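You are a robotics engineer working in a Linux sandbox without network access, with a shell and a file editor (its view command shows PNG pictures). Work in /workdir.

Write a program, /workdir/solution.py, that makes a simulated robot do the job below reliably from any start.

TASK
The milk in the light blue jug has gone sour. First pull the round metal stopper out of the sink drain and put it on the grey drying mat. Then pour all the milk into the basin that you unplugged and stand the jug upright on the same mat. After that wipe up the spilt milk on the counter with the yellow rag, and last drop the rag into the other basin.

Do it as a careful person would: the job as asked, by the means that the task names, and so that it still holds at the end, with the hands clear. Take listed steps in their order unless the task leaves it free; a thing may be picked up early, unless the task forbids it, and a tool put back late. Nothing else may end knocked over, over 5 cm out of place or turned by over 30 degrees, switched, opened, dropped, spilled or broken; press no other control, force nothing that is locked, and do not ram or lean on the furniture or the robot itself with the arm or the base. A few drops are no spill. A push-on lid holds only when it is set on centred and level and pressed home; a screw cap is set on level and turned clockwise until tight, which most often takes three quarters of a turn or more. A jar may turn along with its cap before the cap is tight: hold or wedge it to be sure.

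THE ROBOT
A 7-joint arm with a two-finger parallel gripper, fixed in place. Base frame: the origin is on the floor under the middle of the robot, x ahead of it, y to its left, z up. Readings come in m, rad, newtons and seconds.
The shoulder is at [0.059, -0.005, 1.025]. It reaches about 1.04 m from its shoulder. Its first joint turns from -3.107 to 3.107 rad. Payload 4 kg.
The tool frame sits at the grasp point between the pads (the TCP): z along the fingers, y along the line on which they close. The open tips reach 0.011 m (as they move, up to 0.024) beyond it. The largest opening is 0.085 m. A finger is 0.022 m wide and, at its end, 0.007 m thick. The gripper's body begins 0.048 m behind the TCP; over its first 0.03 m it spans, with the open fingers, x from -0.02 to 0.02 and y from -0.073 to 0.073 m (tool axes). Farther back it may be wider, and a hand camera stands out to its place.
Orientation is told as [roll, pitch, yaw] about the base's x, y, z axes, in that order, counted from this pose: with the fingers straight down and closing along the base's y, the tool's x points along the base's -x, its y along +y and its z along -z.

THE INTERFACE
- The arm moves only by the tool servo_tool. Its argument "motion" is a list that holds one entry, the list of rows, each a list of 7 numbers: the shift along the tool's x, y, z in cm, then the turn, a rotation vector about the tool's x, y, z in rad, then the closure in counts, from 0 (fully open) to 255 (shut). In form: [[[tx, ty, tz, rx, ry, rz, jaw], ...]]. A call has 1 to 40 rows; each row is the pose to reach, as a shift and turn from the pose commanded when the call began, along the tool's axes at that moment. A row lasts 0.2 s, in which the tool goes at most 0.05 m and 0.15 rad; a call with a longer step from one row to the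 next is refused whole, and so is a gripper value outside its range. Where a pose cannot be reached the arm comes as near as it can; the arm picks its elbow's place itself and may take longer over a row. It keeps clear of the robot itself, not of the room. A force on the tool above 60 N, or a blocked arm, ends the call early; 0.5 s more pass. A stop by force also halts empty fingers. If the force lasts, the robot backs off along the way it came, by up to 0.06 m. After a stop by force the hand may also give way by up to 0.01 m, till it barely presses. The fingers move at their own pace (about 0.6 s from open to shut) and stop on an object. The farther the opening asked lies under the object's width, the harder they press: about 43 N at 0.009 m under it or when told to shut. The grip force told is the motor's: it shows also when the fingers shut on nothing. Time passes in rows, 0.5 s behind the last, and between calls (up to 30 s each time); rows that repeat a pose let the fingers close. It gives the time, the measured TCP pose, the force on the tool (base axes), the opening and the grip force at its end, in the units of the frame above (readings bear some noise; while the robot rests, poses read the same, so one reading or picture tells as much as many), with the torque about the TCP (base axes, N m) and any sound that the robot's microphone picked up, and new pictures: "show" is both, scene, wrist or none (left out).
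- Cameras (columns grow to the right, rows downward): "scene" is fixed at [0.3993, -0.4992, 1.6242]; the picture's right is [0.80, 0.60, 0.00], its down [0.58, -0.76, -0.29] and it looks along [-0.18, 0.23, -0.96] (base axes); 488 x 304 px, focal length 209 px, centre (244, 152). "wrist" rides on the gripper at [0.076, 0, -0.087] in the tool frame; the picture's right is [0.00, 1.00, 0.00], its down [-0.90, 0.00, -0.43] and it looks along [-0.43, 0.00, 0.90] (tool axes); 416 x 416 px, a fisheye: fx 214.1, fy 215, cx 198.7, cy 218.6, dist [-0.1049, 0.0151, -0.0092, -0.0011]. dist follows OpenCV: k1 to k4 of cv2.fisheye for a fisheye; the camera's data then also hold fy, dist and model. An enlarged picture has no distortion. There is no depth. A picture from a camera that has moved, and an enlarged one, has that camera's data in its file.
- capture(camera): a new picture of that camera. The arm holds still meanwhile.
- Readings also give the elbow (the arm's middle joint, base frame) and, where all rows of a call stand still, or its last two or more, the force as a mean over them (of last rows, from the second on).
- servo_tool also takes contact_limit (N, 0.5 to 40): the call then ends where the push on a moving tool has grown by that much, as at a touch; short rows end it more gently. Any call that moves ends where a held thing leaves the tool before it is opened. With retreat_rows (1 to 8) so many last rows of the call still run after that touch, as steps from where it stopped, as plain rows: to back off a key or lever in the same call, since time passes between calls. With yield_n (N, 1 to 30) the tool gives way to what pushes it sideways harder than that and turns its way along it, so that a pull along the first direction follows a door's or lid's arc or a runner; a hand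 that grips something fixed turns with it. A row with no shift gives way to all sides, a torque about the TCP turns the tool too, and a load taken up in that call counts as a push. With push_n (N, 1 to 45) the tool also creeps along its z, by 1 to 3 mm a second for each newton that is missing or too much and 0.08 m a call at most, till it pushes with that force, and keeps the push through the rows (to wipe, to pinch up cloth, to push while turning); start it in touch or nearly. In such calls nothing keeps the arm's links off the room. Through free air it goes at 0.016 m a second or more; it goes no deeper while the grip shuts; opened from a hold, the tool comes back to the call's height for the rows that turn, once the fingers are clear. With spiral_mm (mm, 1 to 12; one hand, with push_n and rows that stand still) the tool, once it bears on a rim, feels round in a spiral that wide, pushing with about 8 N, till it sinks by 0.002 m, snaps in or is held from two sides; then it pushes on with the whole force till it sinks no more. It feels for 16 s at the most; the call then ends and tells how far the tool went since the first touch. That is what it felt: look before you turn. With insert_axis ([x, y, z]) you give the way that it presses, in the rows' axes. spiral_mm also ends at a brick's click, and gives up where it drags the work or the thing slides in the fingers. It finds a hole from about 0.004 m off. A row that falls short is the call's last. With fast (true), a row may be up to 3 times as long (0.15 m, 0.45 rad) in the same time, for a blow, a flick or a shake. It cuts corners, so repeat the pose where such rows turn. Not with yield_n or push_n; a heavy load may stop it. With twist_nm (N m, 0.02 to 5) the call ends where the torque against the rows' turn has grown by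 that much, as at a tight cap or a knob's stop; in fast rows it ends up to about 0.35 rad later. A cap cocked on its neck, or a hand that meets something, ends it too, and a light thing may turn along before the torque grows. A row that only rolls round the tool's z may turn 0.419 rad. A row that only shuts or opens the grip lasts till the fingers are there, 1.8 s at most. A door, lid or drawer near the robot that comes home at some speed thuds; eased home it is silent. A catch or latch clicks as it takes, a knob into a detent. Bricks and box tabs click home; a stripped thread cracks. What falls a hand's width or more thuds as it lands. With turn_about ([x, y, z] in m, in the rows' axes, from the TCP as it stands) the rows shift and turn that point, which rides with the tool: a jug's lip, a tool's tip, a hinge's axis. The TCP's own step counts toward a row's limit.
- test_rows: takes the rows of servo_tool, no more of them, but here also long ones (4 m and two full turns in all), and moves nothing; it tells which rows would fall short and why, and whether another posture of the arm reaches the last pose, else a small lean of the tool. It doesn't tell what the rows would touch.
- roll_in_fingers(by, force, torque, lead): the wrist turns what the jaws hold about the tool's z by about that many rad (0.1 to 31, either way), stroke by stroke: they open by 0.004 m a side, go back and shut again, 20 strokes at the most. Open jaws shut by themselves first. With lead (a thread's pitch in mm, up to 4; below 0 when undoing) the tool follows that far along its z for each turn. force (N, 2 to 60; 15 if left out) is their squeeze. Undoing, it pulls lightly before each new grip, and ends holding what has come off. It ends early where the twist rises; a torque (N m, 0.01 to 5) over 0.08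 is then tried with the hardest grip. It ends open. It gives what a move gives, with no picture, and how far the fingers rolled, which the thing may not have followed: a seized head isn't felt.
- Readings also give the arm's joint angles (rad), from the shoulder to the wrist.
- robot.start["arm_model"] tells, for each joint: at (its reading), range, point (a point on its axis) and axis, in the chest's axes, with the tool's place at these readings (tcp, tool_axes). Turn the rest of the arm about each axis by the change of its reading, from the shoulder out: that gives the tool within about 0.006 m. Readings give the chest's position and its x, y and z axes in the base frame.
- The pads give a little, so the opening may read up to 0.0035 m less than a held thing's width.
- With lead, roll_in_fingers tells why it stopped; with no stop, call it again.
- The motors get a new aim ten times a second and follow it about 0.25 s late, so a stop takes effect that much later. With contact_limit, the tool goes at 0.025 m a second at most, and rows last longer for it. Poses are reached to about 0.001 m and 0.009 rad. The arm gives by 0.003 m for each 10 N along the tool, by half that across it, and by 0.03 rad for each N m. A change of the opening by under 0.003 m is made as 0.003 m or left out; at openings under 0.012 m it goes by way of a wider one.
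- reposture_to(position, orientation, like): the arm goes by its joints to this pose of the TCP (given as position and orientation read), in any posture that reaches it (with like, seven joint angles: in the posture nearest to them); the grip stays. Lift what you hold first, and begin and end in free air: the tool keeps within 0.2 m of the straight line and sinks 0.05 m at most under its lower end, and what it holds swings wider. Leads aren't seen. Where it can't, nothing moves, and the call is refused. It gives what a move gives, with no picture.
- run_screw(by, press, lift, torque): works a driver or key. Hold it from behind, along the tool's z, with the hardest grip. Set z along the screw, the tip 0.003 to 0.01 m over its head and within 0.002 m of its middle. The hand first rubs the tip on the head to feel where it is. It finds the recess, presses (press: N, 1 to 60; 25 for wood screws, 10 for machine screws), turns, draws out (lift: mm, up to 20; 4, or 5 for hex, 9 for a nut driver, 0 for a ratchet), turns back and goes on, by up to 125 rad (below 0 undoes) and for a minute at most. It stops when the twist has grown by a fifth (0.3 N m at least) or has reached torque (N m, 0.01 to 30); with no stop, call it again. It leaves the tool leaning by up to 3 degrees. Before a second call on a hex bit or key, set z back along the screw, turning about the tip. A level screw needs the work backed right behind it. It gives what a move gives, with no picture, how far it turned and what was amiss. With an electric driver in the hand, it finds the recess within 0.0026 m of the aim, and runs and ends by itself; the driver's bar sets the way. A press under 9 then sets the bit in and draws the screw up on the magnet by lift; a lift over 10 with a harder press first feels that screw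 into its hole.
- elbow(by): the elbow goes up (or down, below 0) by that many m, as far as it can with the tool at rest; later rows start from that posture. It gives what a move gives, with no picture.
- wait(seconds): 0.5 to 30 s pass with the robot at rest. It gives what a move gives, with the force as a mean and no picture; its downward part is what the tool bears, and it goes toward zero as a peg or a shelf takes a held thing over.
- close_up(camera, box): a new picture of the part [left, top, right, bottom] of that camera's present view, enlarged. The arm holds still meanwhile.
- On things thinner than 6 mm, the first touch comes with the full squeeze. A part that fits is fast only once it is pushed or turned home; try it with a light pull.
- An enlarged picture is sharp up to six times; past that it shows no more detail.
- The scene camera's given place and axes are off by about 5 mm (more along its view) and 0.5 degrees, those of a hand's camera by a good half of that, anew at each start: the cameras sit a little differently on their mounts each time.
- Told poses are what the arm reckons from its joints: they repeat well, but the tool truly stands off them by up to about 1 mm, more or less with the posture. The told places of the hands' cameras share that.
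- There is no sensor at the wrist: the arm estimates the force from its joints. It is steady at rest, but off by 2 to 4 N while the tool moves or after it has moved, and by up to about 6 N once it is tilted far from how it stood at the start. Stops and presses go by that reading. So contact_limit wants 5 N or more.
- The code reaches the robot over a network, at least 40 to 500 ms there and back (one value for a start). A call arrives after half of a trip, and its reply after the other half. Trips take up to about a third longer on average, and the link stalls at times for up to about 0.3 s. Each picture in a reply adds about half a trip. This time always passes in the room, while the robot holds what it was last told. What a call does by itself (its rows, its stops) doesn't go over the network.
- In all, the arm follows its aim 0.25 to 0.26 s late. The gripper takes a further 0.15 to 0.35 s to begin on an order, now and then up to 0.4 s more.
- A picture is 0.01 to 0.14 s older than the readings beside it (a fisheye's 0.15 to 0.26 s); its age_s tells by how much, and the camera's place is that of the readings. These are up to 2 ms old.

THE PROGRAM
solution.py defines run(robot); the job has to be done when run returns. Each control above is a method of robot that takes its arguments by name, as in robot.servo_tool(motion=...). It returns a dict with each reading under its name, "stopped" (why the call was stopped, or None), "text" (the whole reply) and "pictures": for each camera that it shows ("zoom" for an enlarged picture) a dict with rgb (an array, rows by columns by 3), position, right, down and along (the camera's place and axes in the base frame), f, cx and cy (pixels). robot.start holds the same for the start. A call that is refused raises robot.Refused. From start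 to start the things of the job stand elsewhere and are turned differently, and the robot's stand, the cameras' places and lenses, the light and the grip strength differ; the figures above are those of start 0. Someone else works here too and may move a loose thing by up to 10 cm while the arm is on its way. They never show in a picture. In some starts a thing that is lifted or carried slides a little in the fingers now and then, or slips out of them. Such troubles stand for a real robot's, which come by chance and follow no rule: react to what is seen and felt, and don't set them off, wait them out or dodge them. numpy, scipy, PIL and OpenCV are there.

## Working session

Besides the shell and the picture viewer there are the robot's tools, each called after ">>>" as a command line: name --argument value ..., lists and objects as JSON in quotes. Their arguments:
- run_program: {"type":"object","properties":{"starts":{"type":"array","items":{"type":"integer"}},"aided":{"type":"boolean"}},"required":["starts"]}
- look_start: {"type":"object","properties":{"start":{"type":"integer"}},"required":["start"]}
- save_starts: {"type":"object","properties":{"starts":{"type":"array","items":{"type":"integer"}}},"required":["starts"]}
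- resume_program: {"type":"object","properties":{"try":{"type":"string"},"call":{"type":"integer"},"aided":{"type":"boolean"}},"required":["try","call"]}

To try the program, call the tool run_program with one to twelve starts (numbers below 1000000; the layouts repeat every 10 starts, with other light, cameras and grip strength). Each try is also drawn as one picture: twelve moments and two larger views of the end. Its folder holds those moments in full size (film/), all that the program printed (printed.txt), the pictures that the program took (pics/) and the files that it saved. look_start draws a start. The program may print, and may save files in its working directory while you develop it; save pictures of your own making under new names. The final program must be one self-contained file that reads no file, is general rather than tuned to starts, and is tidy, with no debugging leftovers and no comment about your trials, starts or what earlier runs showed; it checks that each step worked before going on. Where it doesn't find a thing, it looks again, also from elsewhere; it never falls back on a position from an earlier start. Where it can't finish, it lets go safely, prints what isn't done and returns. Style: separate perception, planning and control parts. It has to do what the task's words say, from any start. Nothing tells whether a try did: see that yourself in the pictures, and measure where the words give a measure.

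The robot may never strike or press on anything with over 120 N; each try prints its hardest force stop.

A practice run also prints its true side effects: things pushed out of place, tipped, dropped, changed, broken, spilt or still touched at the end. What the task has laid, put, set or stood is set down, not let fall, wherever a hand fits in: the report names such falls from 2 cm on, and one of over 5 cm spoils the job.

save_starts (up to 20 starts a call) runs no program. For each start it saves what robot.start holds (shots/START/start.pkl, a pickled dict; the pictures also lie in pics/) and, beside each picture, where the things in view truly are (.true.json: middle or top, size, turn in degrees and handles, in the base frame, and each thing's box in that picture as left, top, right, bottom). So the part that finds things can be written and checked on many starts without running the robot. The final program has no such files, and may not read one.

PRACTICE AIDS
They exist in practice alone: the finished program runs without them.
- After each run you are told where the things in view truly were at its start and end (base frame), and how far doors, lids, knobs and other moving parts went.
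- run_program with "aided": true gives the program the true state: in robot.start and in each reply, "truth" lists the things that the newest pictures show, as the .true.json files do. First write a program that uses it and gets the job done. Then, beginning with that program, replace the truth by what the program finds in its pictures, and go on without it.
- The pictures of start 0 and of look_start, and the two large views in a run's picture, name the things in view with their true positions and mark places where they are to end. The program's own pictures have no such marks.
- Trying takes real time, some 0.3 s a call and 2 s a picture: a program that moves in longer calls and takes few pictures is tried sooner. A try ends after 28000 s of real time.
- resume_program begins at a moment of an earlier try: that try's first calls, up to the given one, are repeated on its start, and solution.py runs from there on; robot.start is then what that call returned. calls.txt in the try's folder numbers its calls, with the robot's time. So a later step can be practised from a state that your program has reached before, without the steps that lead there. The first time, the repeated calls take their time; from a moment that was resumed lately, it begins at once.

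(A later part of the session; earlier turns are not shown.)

```bash
mkdir -p /workdir/dev; cd /workdir; cat > dev/lib0.py <<'EOF'
import math, json, pickle
import numpy as np, cv2
from scipy.spatial.transform import Rotation as Rot
R0=np.diag([-1.,1.,-1.])
def rpy2R(o): return Rot.from_euler('xyz',o).as_matrix()@R0
def R2rpy(R): return Rot.from_matrix(R@R0.T).as_euler('xyz')
def Rz(a): return Rot.from_rotvec([0,0,a]).as_matrix()
def unit(v): v=np.asarray(v,float); return v/np.linalg.norm(v)
def frame(z,x):
    z=unit(z); x=np.asarray(x,float); x=unit(x-z*(x@z)); return np.c_[x,np.cross(z,x),z]
class Arm:
    def __init__(s,robot):
        s.r=robot; s.jaw=0; s.take(robot.start); s.n=0
    def take(s,d):
        s.last=d
        if 'position' in d:
            s.p=np.array(d['position']); s.R=rpy2R(d['orientation']); s.q=np.array(d['joint angles'])
        return d
    def rows(s,poses,step=0.04,turn=0.13):
        out=[]; p,R=s.p,s.R
        for (p1,R1) in poses:
            p1=np.asarray(p1,float)
            rv=Rot.from_matrix(R.T@R1).as_rotvec()
            n=max(1,int(math.ceil(max(np.linalg.norm(p1-p)/step,np.linalg.norm(rv)/turn))))
            for i in range(1,n+1):
                out.append((p+(p1-p)*i/n,R@Rot.from_rotvec(rv*i/n).as_matrix()))
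            p,R=p1,R1
        return out
    def rel(s,rows):
        return [[*(100*s.R.T@(p-s.p)),*Rot.from_matrix(s.R.T@R).as_rotvec(),s.jaw] for p,R in rows]
    def path(s,poses,step=0.04,turn=0.13,**kw):
        rows=s.rows(poses,step,turn)
        while rows:
            part,rows=rows[:40],rows[40:]
            m=[[float(x) for x in r] for r in s.rel(part)]
            d=s.take(s.r.servo_tool(motion=[m],**kw))
            if d['stopped']: print('STOP',d['stopped']); break
        return d
    def go(s,p,R=None,**kw):
        d=s.path([(p,s.R if R is None else R)],**kw)
        e=np.linalg.norm(s.p-p)
        if e>0.005: print('short',round(e,4),d['text'])
        return d
    def grip(s,jaw):
        s.jaw=jaw
        return s.take(s.r.servo_tool(motion=[[[0,0,0,0,0,0,jaw]]]))
    def shot(s,cam,name=None):
        d=s.r.capture(camera=cam); p=d['pictures'][cam]
        if name: pickle.dump(dict(pic=p,p=s.p,R=s.R,q=s.q,truth=d.get('truth')),open(name+'.pkl','wb'))
        return p
    def zoom(s,cam,box,name=None):
        d=s.r.close_up(camera=cam,box=[int(b) for b in box]); p=d['pictures']['zoom']
        if name: pickle.dump(dict(pic=p,p=s.p,R=s.R,q=s.q,truth=d.get('truth')),open(name+'.pkl','wb'))
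        return p
def project(pic,P):
    P=np.atleast_2d(P)-pic['position']
    x,y,z=P@pic['right'],P@pic['down'],P@pic['along']
    if pic.get('model')=='fisheye':
        r=np.hypot(x,y)+1e-12; th=np.arctan2(r,z); k=pic['dist']
        td=th*(1+k[0]*th**2+k[1]*th**4+k[2]*th**6+k[3]*th**8)
        return np.c_[pic['cx']+pic['f']*td*x/r,pic['cy']+pic['fy']*td*y/r]
    return np.c_[pic['cx']+pic['f']*x/z,pic['cy']+pic.get('fy',pic['f'])*y/z]
def box_at(pic,P,h):
    u,v=project(pic,P)[0]; H,W=pic['rgb'].shape[:2]
    u=min(max(u,h),W-h); v=min(max(v,h),H-h)
    return [u-h,v-h,u+h,v+h]
def truth(d,name):
    t=d['truth']
    if isinstance(t,dict): t=t.get('things',t)
    for x in t:
        if x['name']==name: return x
EOF
cat > dev/e1.py <<'EOF'
def run(robot):
    a=Arm(robot); s=robot.start
    print(type(s['truth']), json.dumps(s['truth'],default=str)[:3000])
    st=np.array(truth(s,'sink stopper')['centre']); jug=np.array(truth(s,'milk jug')['centre']); rag=np.array(truth(s,'yellow rag')['centre'])
    sc=s['pictures']['scene']
    z=a.zoom('scene',box_at(sc,jug,30),'zj'); print({k:(v if k!='rgb' else v.shape) for k,v in z.items()})
    a.zoom('scene',box_at(sc,st,20),'zs')
    a.zoom('scene',box_at(sc,rag,40),'zr')
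    a.go(np.array([0.40,0.12,1.2]))
    a.go(st*[1,1,0]+[0,0,1.1]); print(a.last['text'])
    w=a.shot('wrist','w1')
    a.go(st*[1,1,0]+[0,0,0.85]); print(a.last['text'])
    w=a.shot('wrist','w2')
    z=a.zoom('wrist',box_at(w,st,50),'w2z'); print({k:(v if k!='rgb' else v.shape) for k,v in z.items()})
    a.go(st*[1,1,0]+[0,0,1.1])
    a.go(rag*[1,1,0]+[0,0,1.03]); 
    w=a.shot('wrist','w3')
    z=a.zoom('wrist',box_at(w,rag,100),'w3z')
    a.go(np.array([0.40,0.12,1.25]))
    a.go(jug*[1,1,0]+[0,-0.05,1.2]); print(a.last['text'])
    w=a.shot('wrist','w4')
    z=a.zoom('wrist',box_at(w,jug,70),'w4z')
    a.shot('scene','s4')
EOF
cat dev/lib0.py dev/e1.py > solution.py
```

```text
(no output)
```

>>> run_program --starts '[1]' --aided true

```text
start 1: the program ran to its end; ended at 20 s after 18 calls; force stops 0; side effects: none; picture: runs/003_start1/film.png
truly, at the start (base frame, m): sink stopper middle [0.617, 0.12, 0.742], turned 0.0 degrees; drying mat middle [0.646, 0.615, 0.917], turned -1.0 degrees; milk jug middle [0.239, 0.554, 0.975], turned 0.0 degrees; washing-up sink middle [0.617, 0.12, 0.811], turned 0.0 degrees; yellow rag middle [0.524, -0.076, 0.915], its own corners [[0.443, -0.104, 0.884], [0.598, -0.106, 0.881], [0.604, -0.047, 0.896], [0.448, -0.044, 0.894]], 47% lying open; disposer sink middle [0.617, -0.275, 0.824], turned 0.0 degrees
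truly, at the end (base frame, m): sink stopper middle [0.617, 0.12, 0.742], turned 0.0 degrees; drying mat middle [0.646, 0.615, 0.917], turned -1.0 degrees; milk jug middle [0.239, 0.554, 0.975], turned 0.0 degrees; washing-up sink middle [0.617, 0.12, 0.811], turned 0.0 degrees; yellow rag middle [0.524, -0.076, 0.915], its own corners [[0.443, -0.104, 0.884], [0.598, -0.106, 0.881], [0.604, -0.047, 0.896], [0.448, -0.044, 0.894]], 47% lying open; disposer sink middle [0.617, -0.275, 0.824], turned 0.0 degrees; glass candle middle [0.16, 0.88, 0.993], turned 0.0 degrees
truly, parts that move: faucet lever turns from 0 (shut) to 28 (open) degrees: -0 at the start, -0 to -0 on the way, -0 at the end; faucet spout turns from -45 (shut) to 45 (open) degrees: 33 at the start, 33 to 33 on the way, 33 at the end; faucet mixer turns from -40 (shut) to 40 (open) degrees: 30 at the start, 30 to 30 on the way, 30 at the end
ize": [0.137, 0.092, 0.12], "yaw": 0.0, "tilt": 0, "foot_top_z": [0.915, 1.035], "handles": [[0.3, 0.554, 0.98]]}, {"name": "washing-up sink", "centre": [0.617, 0.12, 0.811], "size": [0.434, 0.374, 0.208], "yaw": 0.0, "tilt": 0, "foot_top_z": [0.707, 0.915]}, {"name": "yellow rag", "centre": [0.524, -0.076, 0.915], "corners": [[0.605, -0.047, 0.912], [0.448, -0.044, 0.894], [0.443, -0.104, 0.884], [0.598, -0.106, 0.881]], "top_z": 0.936, "own_corners": [[0.443, -0.104, 0.884], [0.598, -0.106, 0.881], [0.604, -0.047, 0.896], [0.448, -0.044, 0.894]], "lies_open": 0.47}, {"name": "disposer sink", "centre": [0.617, -0.275, 0.824], "size": [0.434, 0.388, 0.182], "yaw": 0.0, "tilt": 0, "foot_top_z": [0.733, 0.915]}]
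{'position': array([0.0506, 0.6485, 1.6244]), 'right': array([-0.9332, -0.3593,  0.    ]), 'down': array([-0.3229,  0.8388, -0.4383]), 'along': array([ 0.1575, -0.4091, -0.8988]), 'f': 1104.4, 'cx': 487.2, 'cy': -91.2, 'age_s': 0.096, 'rgb': (304, 488, 3)}
clock: 3.9
position: [0.6171, 0.1201, 1.1008]
orientation: [0.002, 0.002, 0.0]
force: [0.1, -0.3, 1.2]
wrist_torque: [-0.1, -0.02, 0.12]
width: 0.0853
grasp_force: 0.0
joint angles: [0.168, 0.674, -0.117, 0.721, 0.072, 1.751, 2.896]
elbow: [0.3189, 0.038, 1.3541]
joints allow a turn about the tool's z of: [6.283, -0.175]
chest position: [0.0, 0.0, 1.0249]
chest axes: [[1.0, 0.0, 0.0001], [0.0, 1.0, 0.0], [-0.0001, 0.0, 1.0]]
clock: 6.3
position: [0.6177, 0.1202, 0.8504]
orientation: [0.002, 0.0, 0.0]
force: [2.0, 0.3, 0.7]
wrist_torque: [0.03, 0.21, -0.04]
width: 0.0853
grasp_force: 0.1
joint angles: [0.162, 0.798, -0.091, 1.309, 0.073, 1.037, 2.878]
elbow: [0.3572, 0.0431, 1.3189]
joints allow a turn about the tool's z of: [6.283, -0.698]
chest position: [0.0001, 0.0, 1.0249]
chest axes: [[1.0, 0.0, 0.0], [0.0, 1.0, 0.0], [0.0, 0.0, 1.0]]
{'position': array([0.5397, 0.1208, 0.9357]), 'right': array([-5.e-04,  1.e+00,  1.e-03]), 'down': array([0.9022, 0.    , 0.4314]), 'along': array([ 0.4314,  0.0012, -0.9022]), 'f': 833.2, 'cx': 215.4, 'cy': 270.6, 'age_s': 0.234, 'rgb': (416, 416, 3)}
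clock: 18.7
position: [0.2394, 0.5033, 1.1988]
orientation: [0.012, 0.0, 0.002]
force: [1.8, 0.1, 1.1]
wrist_torque: [-0.21, 0.15, 0.05]
width: 0.0853
grasp_force: 0.0
joint angles: [1.201, 0.649, -0.091, 0.433, 0.058, 2.049, 1.897]
elbow: [0.1572, 0.235, 1.36]
joints allow a turn about the tool's z of: [0.0, 0.0]
chest position: [0.0001, 0.0, 1.0249]
chest axes: [[1.0, 0.0, 0.0], [0.0, 1.0, 0.0], [0.0, 0.0, 1.0]]
```

```bash
cd /workdir; ls -R runs/003_start1; cat runs/003_start1/calls.txt | cut -c1-200; cat > dev/mont.py <<'EOF'
import sys,cv2,numpy as np,pickle
def load(f):
    if f.endswith('.pkl'): return pickle.load(open(f,'rb'))['pic']['rgb'][:,:,::-1].copy()
    return cv2.imread(f)
def mont(files,out,cols=3,h=560):
    ims=[]
    for f in files:
        im=load(f) if isinstance(f,str) else f
        s=h/im.shape[0]; im=cv2.resize(im,None,fx=s,fy=s,interpolation=cv2.INTER_CUBIC if s>1 else cv2.INTER_AREA)
        if isinstance(f,str): cv2.putText(im,'/'.join(f.split('/')[1:])[-34:],(4,16),0,0.5,(0,0,255),1)
        ims.append(im[:h])
    rows=[np.hstack(ims[i:i+cols]) for i in range(0,len(ims),cols)]
    W=max(r.shape[1] for r in rows)
    cv2.imwrite(out,np.vstack([np.pad(r,((0,0),(0,W-r.shape[1]),(0,0))) for r in rows]))
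if __name__=='__main__':
    mont(sys.argv[4:],sys.argv[1],int(sys.argv[2]),int(sys.argv[3]))
EOF
R=runs/003_start1; python3 dev/mont.py v/a.png 3 560 $R/w1.pkl $R/w2.pkl $R/w2z.pkl $R/w3z.pkl $R/w4.pkl $R/w4z.pkl;  python3 dev/mont.py v/b.png 2 450 $R/zj.pkl $R/zs.pkl $R/zr.pkl $R/s4.pkl
```

```text
runs/003_start1:
calls.txt
film
film.png
pics
printed.txt
s4.pkl
solution.py
w1.pkl
w2.pkl
w2z.pkl
w3.pkl
w3z.pkl
w4.pkl
w4z.pkl
zj.pkl
zr.pkl
zs.pkl

runs/003_start1/film:
00_0s.png
01_0s.png
02_6s.png
03_6s.png
04_6s.png
05_14s.png
06_14s.png
07_19s.png
08_19s.png
09_19s.png
10_20s.png
11_20s.png

runs/003_start1/pics:
000_scene.json
000_scene.png
000_wrist.json
000_wrist.png
001_zoom.json
001_zoom.png
002_zoom.json
002_zoom.png
003_zoom.json
003_zoom.png
006_wrist.json
006_wrist.png
009_wrist.json
009_wrist.png
010_zoom.json
010_zoom.png
013_wrist.json
013_wrist.png
014_zoom.json
014_zoom.png
018_wrist.json
018_wrist.png
019_zoom.json
019_zoom.png
020_scene.json
020_scene.png
1 0.1 s close_up
2 0.4 s close_up
3 0.7 s close_up
4 2.0 s servo_tool
5 3.9 s servo_tool
6 4.1 s capture
7 6.3 s servo_tool
8 6.5 s capture
9 6.8 s close_up
10 8.9 s servo_tool
11 10.8 s servo_tool
12 11.0 s capture
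13 11.2 s close_up
14 14.4 s servo_tool
15 18.7 s servo_tool
16 18.9 s capture
17 19.1 s close_up
18 19.4 s capture
```

View /workdir/v/a.png

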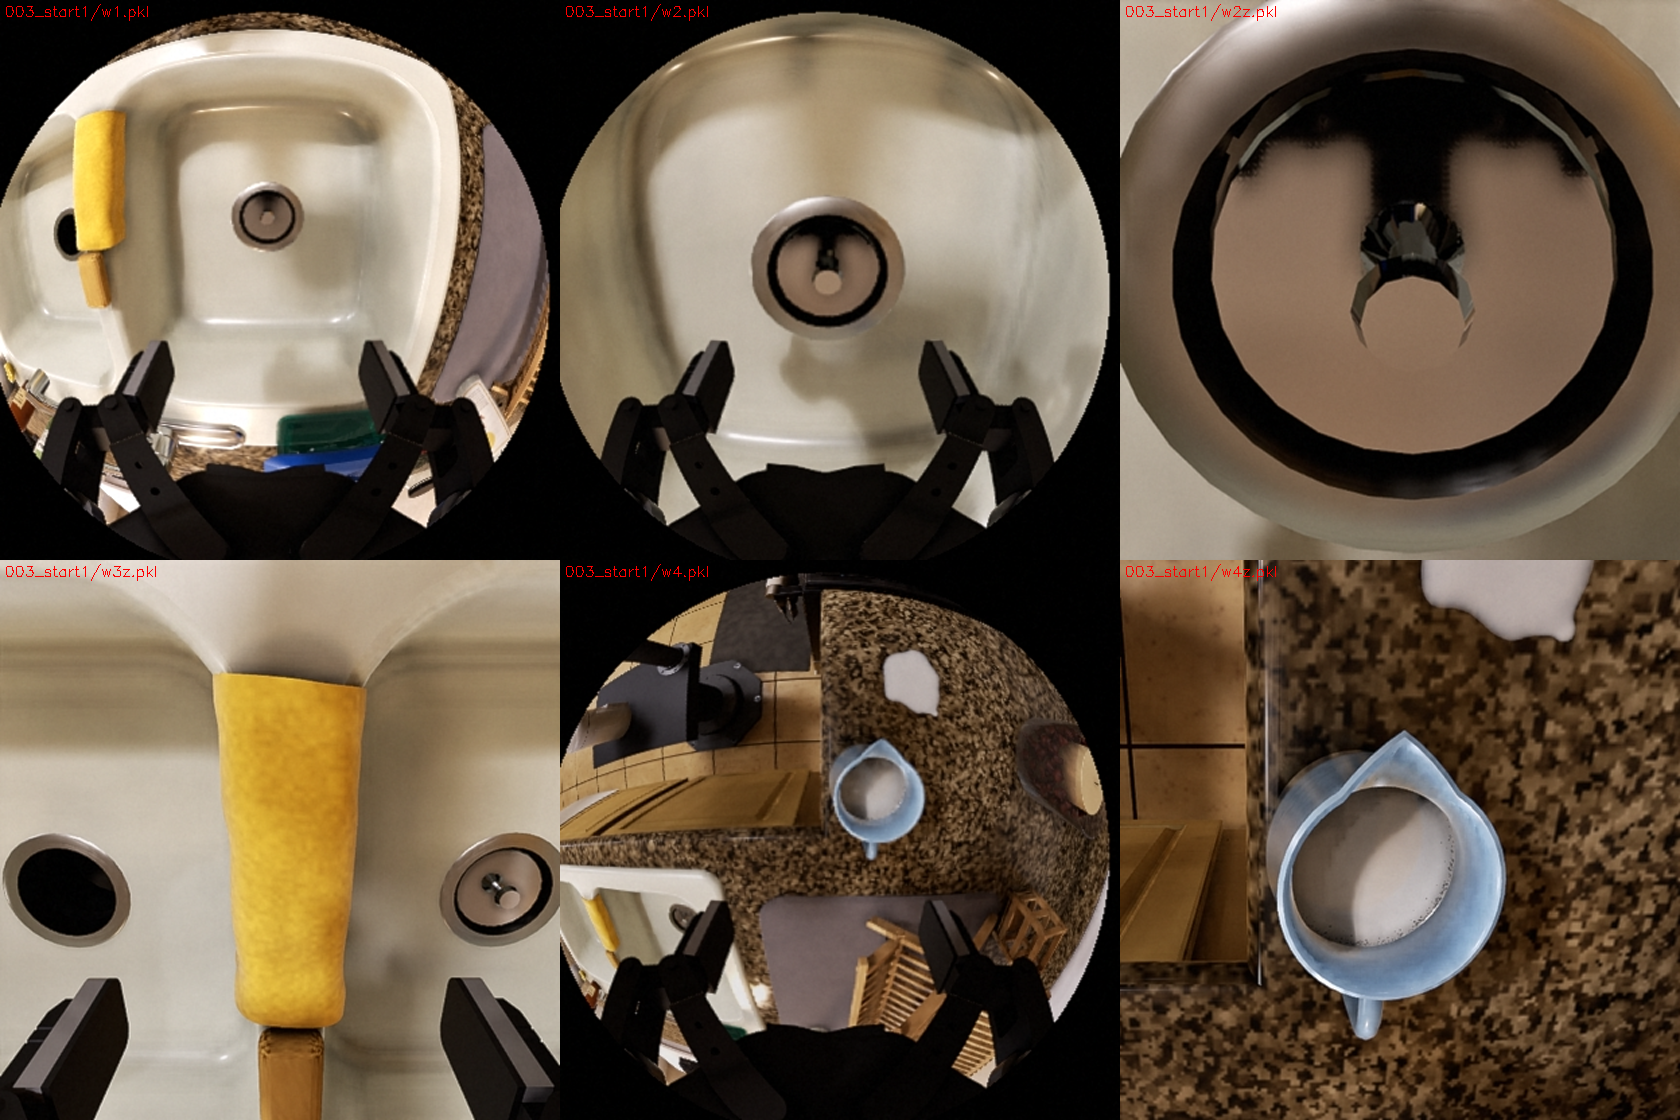

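View /workdir/v/b.png

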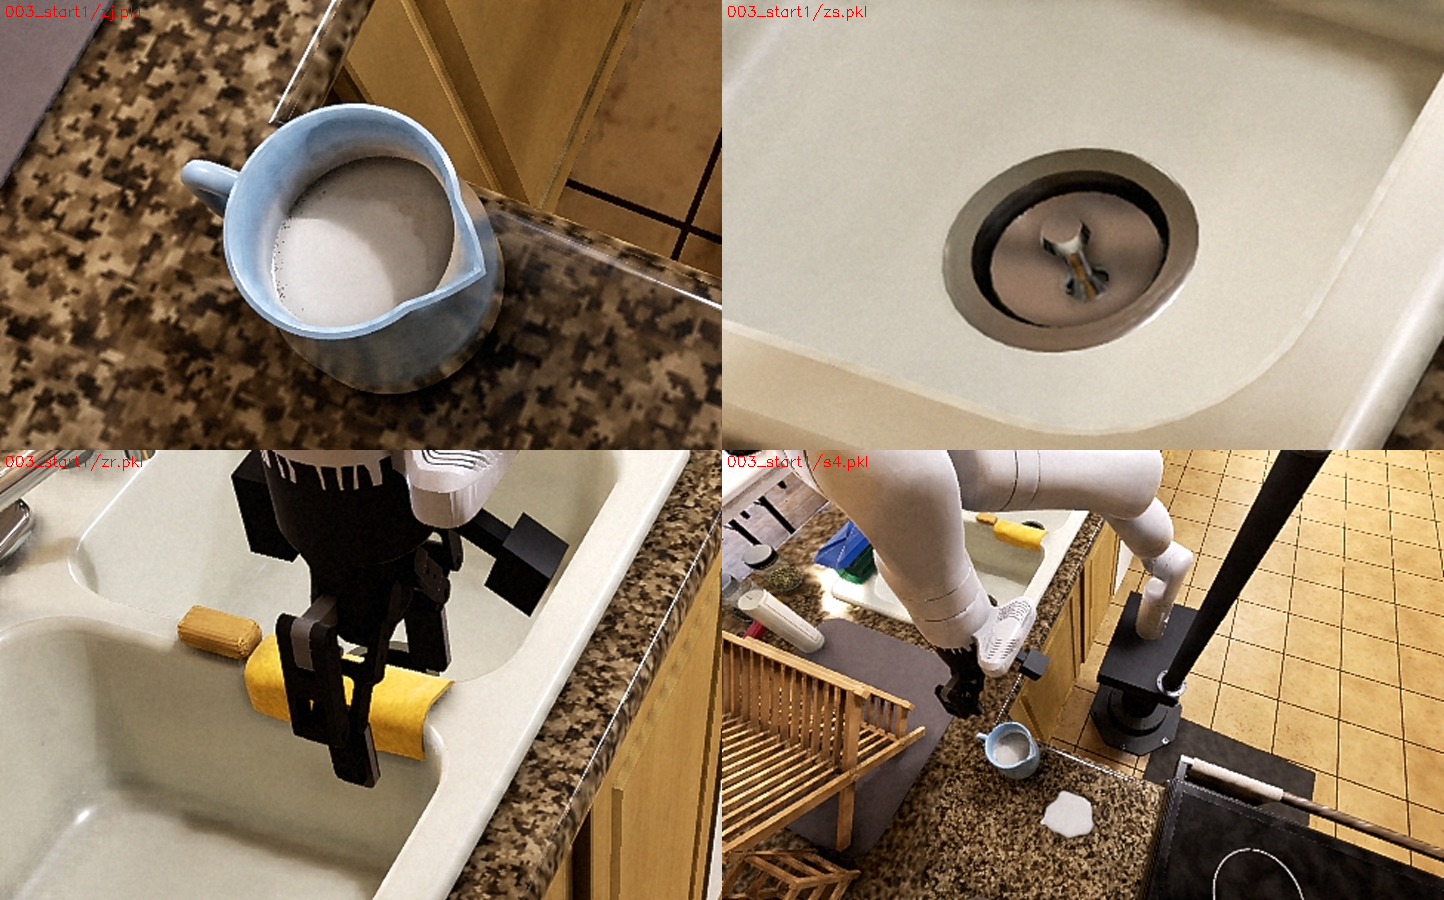

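View /workdir/runs/003_start1/film.png

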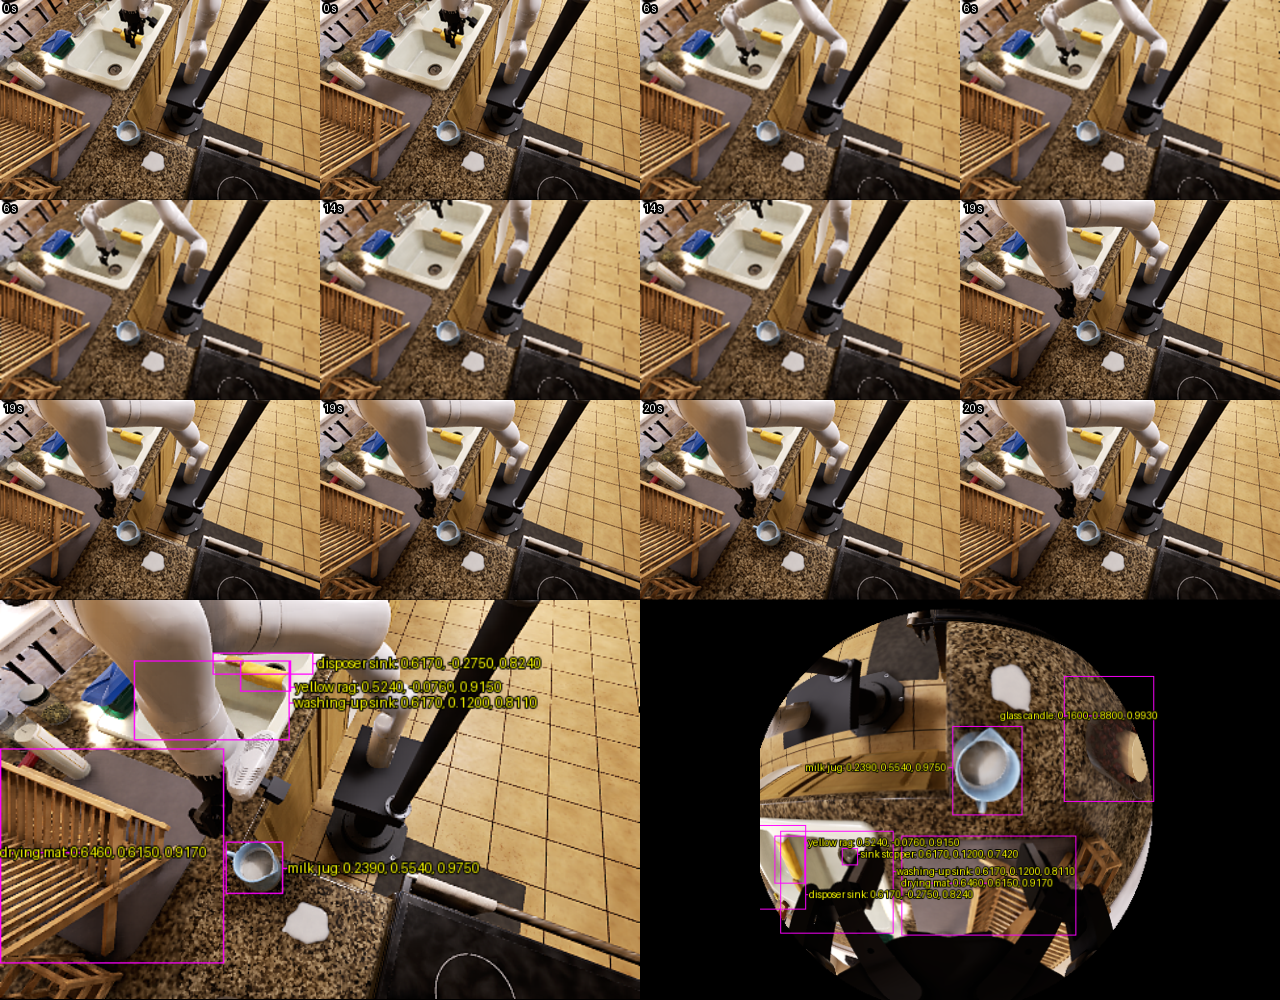

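```bash
cd /workdir; cat >> dev/lib0.py <<'EOF'
def skew(a): return np.array([[0,-a[2],a[1]],[a[2],0,-a[0]],[-a[1],a[0],0]])
class Kin:
    def __init__(s,start):
        m=start['arm_model']; o=np.array(start['chest position']); C=np.array(start['chest axes']).T
        s.at=np.array(m['at']); s.lim=np.array(m['range'])
        s.pt=np.array(m['point'])@C.T+o; s.ax=np.array([unit(C@a) for a in m['axis']])
        s.tcp=C@m['tcp']+o; s.T=C@np.array(m['tool_axes']).T
        s.K=[skew(a) for a in s.ax]; s.K2=[k@k for k in s.K]
    def fk(s,q):
        R=np.eye(3); t=np.zeros(3); pts=[]; axs=[]
        for i in range(7):
            pts.append(R@s.pt[i]+t); axs.append(R@s.ax[i])
            d=q[i]-s.at[i]; Ri=np.eye(3)+math.sin(d)*s.K[i]+(1-math.cos(d))*s.K2[i]
            t=t+R@(s.pt[i]-Ri@s.pt[i]); R=R@Ri
        return R@s.tcp+t,R@s.T,np.array(pts),np.array(axs)
    def ik(s,p,R,q0,it=60,rest=None):
        q=np.array(q0,float)
        for i in range(it):
            p1,R1,pts,axs=s.fk(q)
            e=np.r_[p-p1,0.3*Rot.from_matrix(R@R1.T).as_rotvec()]
            J=np.r_[np.cross(axs,p1-pts).T,0.3*axs.T]
            Ji=J.T@np.linalg.inv(J@J.T+1e-4*np.eye(6))
            dq=Ji@e
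            if i<it-15:
                mid=s.lim.mean(1); half=(s.lim[:,1]-s.lim[:,0])/2; u=(q-mid)/half
                g=-0.3*u**7; g[2]-=0.1*q[2]
                dq+=(np.eye(7)-Ji@J)@g
            dq*=min(1,0.3/(abs(dq).max()+1e-9))
            q=np.clip(q+dq,s.lim[:,0]+0.02,s.lim[:,1]-0.02)
        return q,np.linalg.norm(e)
def tool(az,beta,roll=0.):
    z=np.array([math.cos(az)*math.cos(beta),math.sin(az)*math.cos(beta),-math.sin(beta)])
    x=np.array([math.cos(az)*math.sin(beta),math.sin(az)*math.sin(beta),math.cos(beta)])
    return frame(z,x)@Rz(roll)
def spin_to(a,R,p=None):
    'camera-outward by rolling j7 towards 0'
    d=-a.q[6]
    return d
EOF
cat > dev/e2.py <<'EOF'
def rep(a,K,p,R,seed=None):
    az=math.atan2(p[1],p[0]-0.06)
    q,e=K.ik(p,R,seed if seed is not None else [az,0.4,0,1.4,0,1.0,0])
    print('ik',q.round(2),round(e,4))
    d=a.take(a.r.reposture_to(position=[float(x) for x in p],orientation=[float(x) for x in R2rpy(R)],like=[float(x) for x in q]))
    print(d['text']); print('fk',K.fk(a.q)[0])
def run(robot):
    a=Arm(robot); s=robot.start; K=Kin(s)
    jug=np.array(truth(s,'milk jug')['centre'])
    sc=s['pictures']['scene']
    a.zoom('scene',box_at(sc,jug,26),'zj')
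    az=math.atan2(jug[1],jug[0]-0.06)
    rep(a,K,np.array([0.35,0.25,1.15]),tool(0.7,1.3))
    w=a.shot('wrist','w0')
    a.zoom('scene',box_at(sc,a.p+[0,0,0.1],60),'h0')
    for i,(da,b,z) in enumerate([(0.3,0.5,1.03),(0.3,0.1,0.96)]):
        R=tool(az+da,b); p=jug-np.array([math.cos(az+da),math.sin(az+da),0])*0.13; p[2]=z
        print(robot.test_rows(motion=[[[float(x) for x in r] for r in a.rel([(p,R)])]])['text'])
        a.go(p,R); print(a.last['text'])
        w=a.shot('wrist','w%d'%(i+1))
        a.zoom('wrist',box_at(w,jug,85),'wz%d'%(i+1))
        a.zoom('scene',box_at(sc,a.p-0.08*a.R[:,2],40),'h%d'%(i+1))
EOF
cat dev/lib0.py dev/e2.py > solution.py
```

```text
(no output)
```

>>> run_program --starts '[3]' --aided true

```text
start 3: the program ran to its end; ended at 14 s after 14 calls; force stops 0; side effects: none; picture: runs/004_start3/film.png
truly, at the start (base frame, m): sink stopper middle [0.717, 0.02, 0.742], turned 0.0 degrees; drying mat middle [0.705, 0.581, 0.917], turned -1.0 degrees; milk jug middle [0.312, 0.562, 0.975], turned 1.0 degrees; washing-up sink middle [0.717, 0.02, 0.811], turned 0.0 degrees; yellow rag middle [0.624, -0.176, 0.915], its own corners [[0.543, -0.204, 0.884], [0.698, -0.206, 0.881], [0.704, -0.147, 0.896], [0.548, -0.144, 0.894]], 47% lying open; disposer sink middle [0.717, -0.375, 0.824], turned 0.0 degrees; loofah scrubber middle [0.74, -0.174, 0.938]
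truly, at the end (base frame, m): sink stopper middle [0.717, 0.02, 0.742], turned 0.0 degrees; drying mat middle [0.705, 0.581, 0.917], turned -1.0 degrees; milk jug middle [0.312, 0.562, 0.975], turned 1.0 degrees; washing-up sink middle [0.717, 0.02, 0.811], turned 0.0 degrees; yellow rag middle [0.624, -0.176, 0.915], its own corners [[0.543, -0.204, 0.884], [0.698, -0.206, 0.881], [0.704, -0.147, 0.896], [0.548, -0.144, 0.894]], 47% lying open; disposer sink middle [0.717, -0.375, 0.824], turned 0.0 degrees; narrow drawer middle [0.215, 0.633, 0.765], slid to 0.0 (shut 0.0, open 0.42); glass candle middle [0.26, 0.78, 0.993], turned 0.0 degrees
truly, parts that move: narrow drawer slides from 0 (shut) to 420 (open) mm: 0 at the start, 0 to 0 on the way, 0 at the end
ik [ 0.71 -0.03 -0.    1.6   0.    1.31 -0.01] 0.0
clock: 8.3
position: [0.3502, 0.2497, 1.1501]
orientation: [-0.004, 0.272, -2.442]
force: [0.8, 0.4, 1.0]
wrist_torque: [0.12, -0.03, 0.02]
width: 0.0852
grasp_force: 0.0
joint angles: [0.504, -0.03, -0.192, 1.59, -0.01, 1.309, 0.005]
elbow: [0.0509, -0.0111, 1.4449]
chest position: [-0.0001, 0.0001, 1.0249]
chest axes: [[1.0, 0.0, 0.0], [0.0, 1.0, 0.0], [0.0, 0.0, 1.0]]
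fk [0.35024605 0.24969132 1.15048489]
every row is in reach
clock: 12.2
position: [0.2963, 0.4331, 1.0288]
orientation: [0.0, 1.062, -1.693]
force: [-1.5, 4.1, -0.6]
wrist_torque: [-0.12, -0.56, -0.24]
width: 0.0852
grasp_force: 0.1
joint angles: [1.025, 0.199, 0.405, 2.349, -1.913, 0.799, 2.442]
elbow: [0.1099, 0.07, 1.4371]
joints allow a turn about the tool's z of: [5.585, -0.524]
chest position: [-0.0001, 0.0001, 1.0249]
chest axes: [[1.0, 0.0, 0.0], [0.0, 1.0, 0.0], [0.0, 0.0, 1.0]]
would fall short: row 1 (row 1: joint 4, 7 at its end (1 is at the shoulder); short by 0.023 m and 0.14 rad; another posture of the arm reaches the last pose)
short 0.0253 clock: 13.9
position: [0.2973, 0.4329, 0.9853]
orientation: [-0.004, 1.328, -1.697]
force: [-0.7, 4.0, -2.1]
wrist_torque: [0.16, -0.5, -0.05]
width: 0.0852
grasp_force: 0.1
joint angles: [0.714, 0.592, 0.169, 2.532, -2.251, 1.386, 3.061]
elbow: [0.242, 0.1502, 1.3731]
out of reach, approached as far as the arm can: row 3 (row 3: joint 4, 7 at its end (1 is at the shoulder); short by 0.008 m and 0.052 rad)
joints allow a turn about the tool's z of: [6.283, 0.0]
chest position: [-0.0001, 0.0001, 1.0249]
chest axes: [[1.0, 0.0, 0.0], [0.0, 1.0, 0.0], [0.0, 0.0, 1.0]]
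clock: 13.9
position: [0.2973, 0.4329, 0.9853]
orientation: [-0.004, 1.328, -1.697]
force: [-0.7, 4.0, -2.1]
wrist_torque: [0.16, -0.5, -0.05]
width: 0.0852
grasp_force: 0.1
joint angles: [0.714, 0.592, 0.169, 2.532, -2.251, 1.386, 3.061]
elbow: [0.242, 0.1502, 1.3731]
out of reach, approached as far as the arm can: row 3 (row 3: joint 4, 7 at its end (1 is at the shoulder); short by 0.008 m and 0.052 rad)
joints allow a turn about the tool's z of: [6.283, 0.0]
chest position: [-0.0001, 0.0001, 1.0249]
chest axes: [[1.0, 0.0, 0.0], [0.0, 1.0, 0.0], [0.0, 0.0, 1.0]]
```

```bash
cd /workdir; R=runs/004_start3; python3 dev/mont.py v/a.png 3 560 $R/w0.pkl $R/w1.pkl $R/w2.pkl $R/wz1.pkl $R/wz2.pkl;  python3 dev/mont.py v/b.png 2 500 $R/zj.pkl $R/h0.pkl $R/h1.pkl $R/h2.pkl
```

```text
(no output)
```

View /workdir/v/a.png

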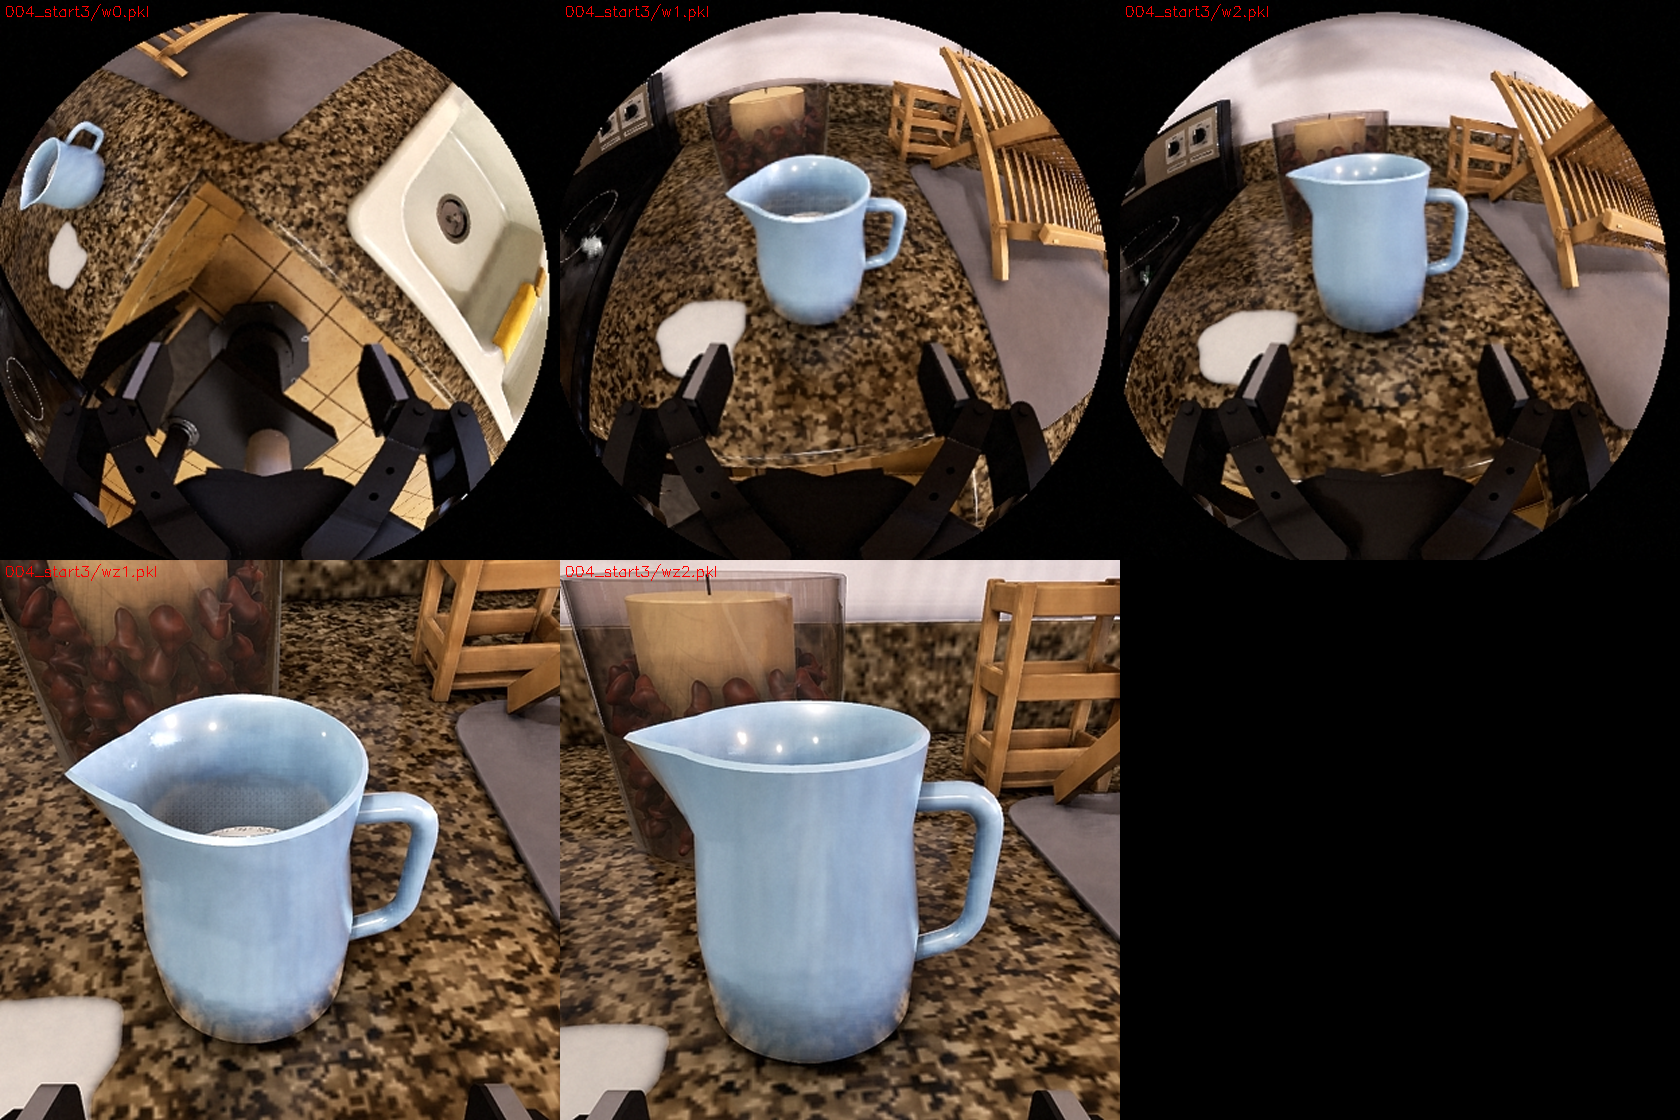

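View /workdir/v/b.png

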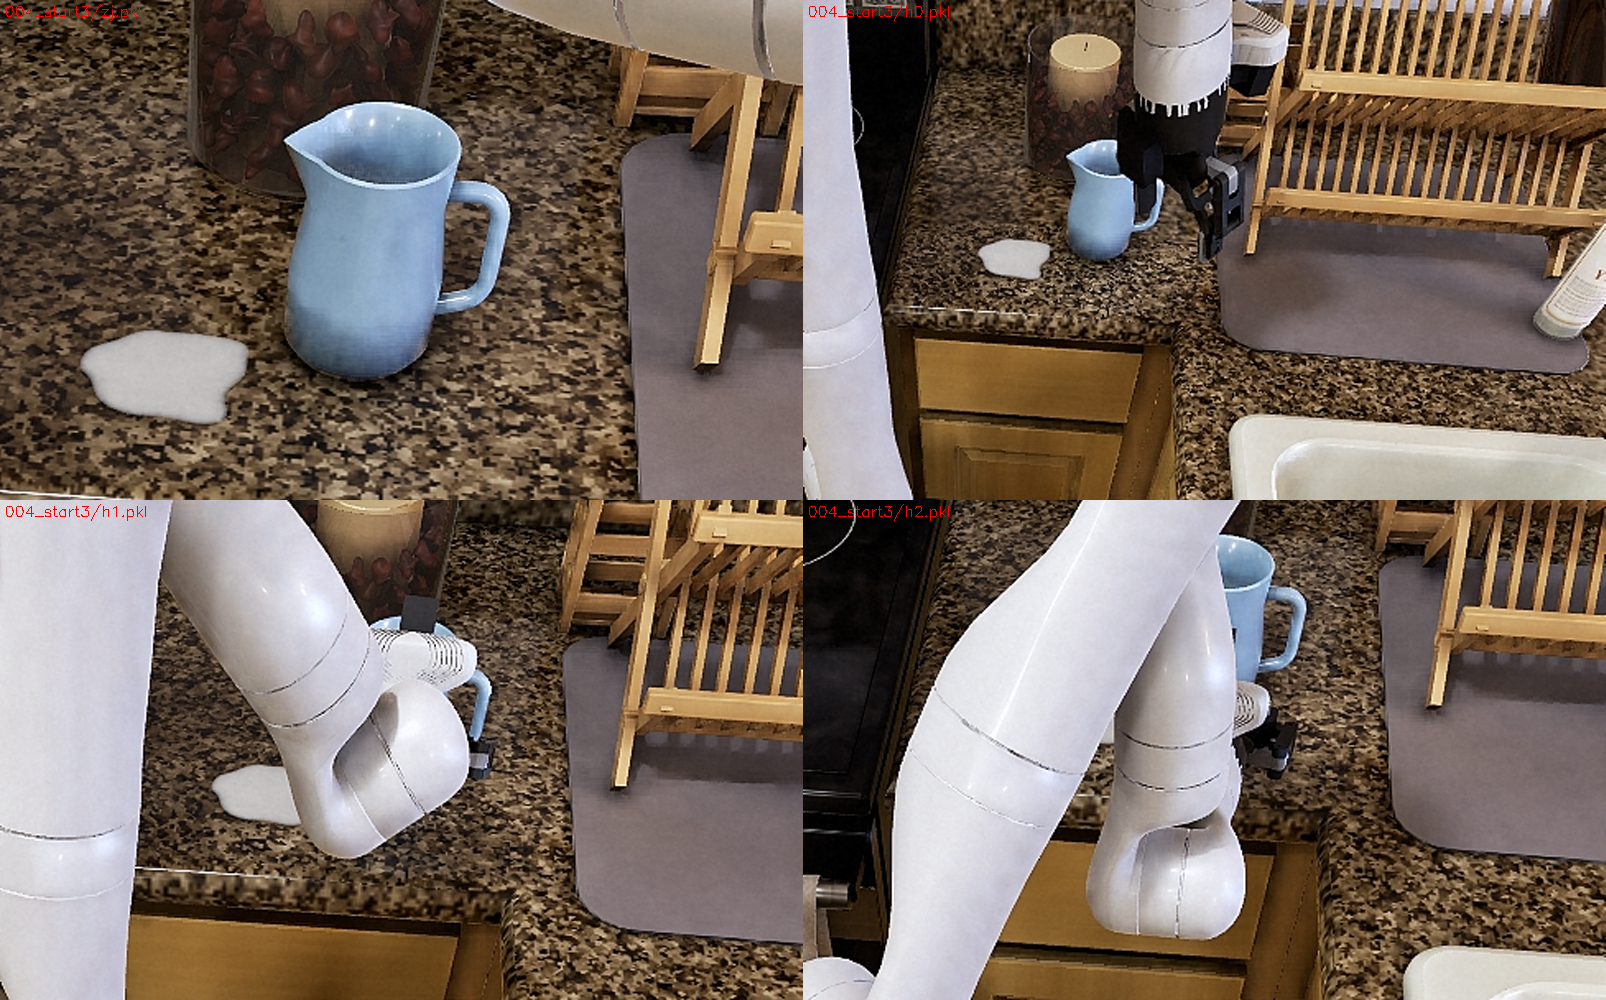

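```bash
cd /workdir; cat > dev/m1.py <<'EOF'
import sys; sys.path.insert(0,'dev')
from lib0 import *
c=np.array([0.312,0.562,0.915]); yaw=math.radians(1.0); u=np.array([math.cos(yaw),math.sin(yaw),0]); 
ims=[]
for n in ['wz2','wz1']:
    pic=pickle.load(open(f'runs/004_start3/{n}.pkl','rb'))['pic']
    S=5000
    X,Z=np.meshgrid(np.arange(-0.08,0.08,1/S),np.arange(0.14,-0.03,-1/S))
    P=c+X.reshape(-1,1)*u+Z.reshape(-1,1)*[0,0,1]
    uv=project(pic,P).astype(np.float32).reshape(*X.shape,2)-0.5
    im=cv2.remap(pic['rgb'][:,:,::-1].copy(),uv[...,0],uv[...,1],cv2.INTER_CUBIC)
    for x in range(-80,80,10):
        cv2.line(im,((x+80)*5,0),((x+80)*5,900),(0,255,0),1); cv2.putText(im,str(x),((x+80)*5+2,12),0,0.4,(0,255,255))
    for z in range(-30,140,10):
        cv2.line(im,(0,(140-z)*5),(900,(140-z)*5),(0,255,0),1); cv2.putText(im,str(z),(2,(140-z)*5-2),0,0.4,(0,255,255))
    ims.append(im); print(pic['position'])
cv2.imwrite('v/a.png',np.hstack(ims))
EOF
python3 dev/m1.py
```

```text
[0.2879 0.3683 1.0791]
[0.2902 0.3951 1.1365]
```

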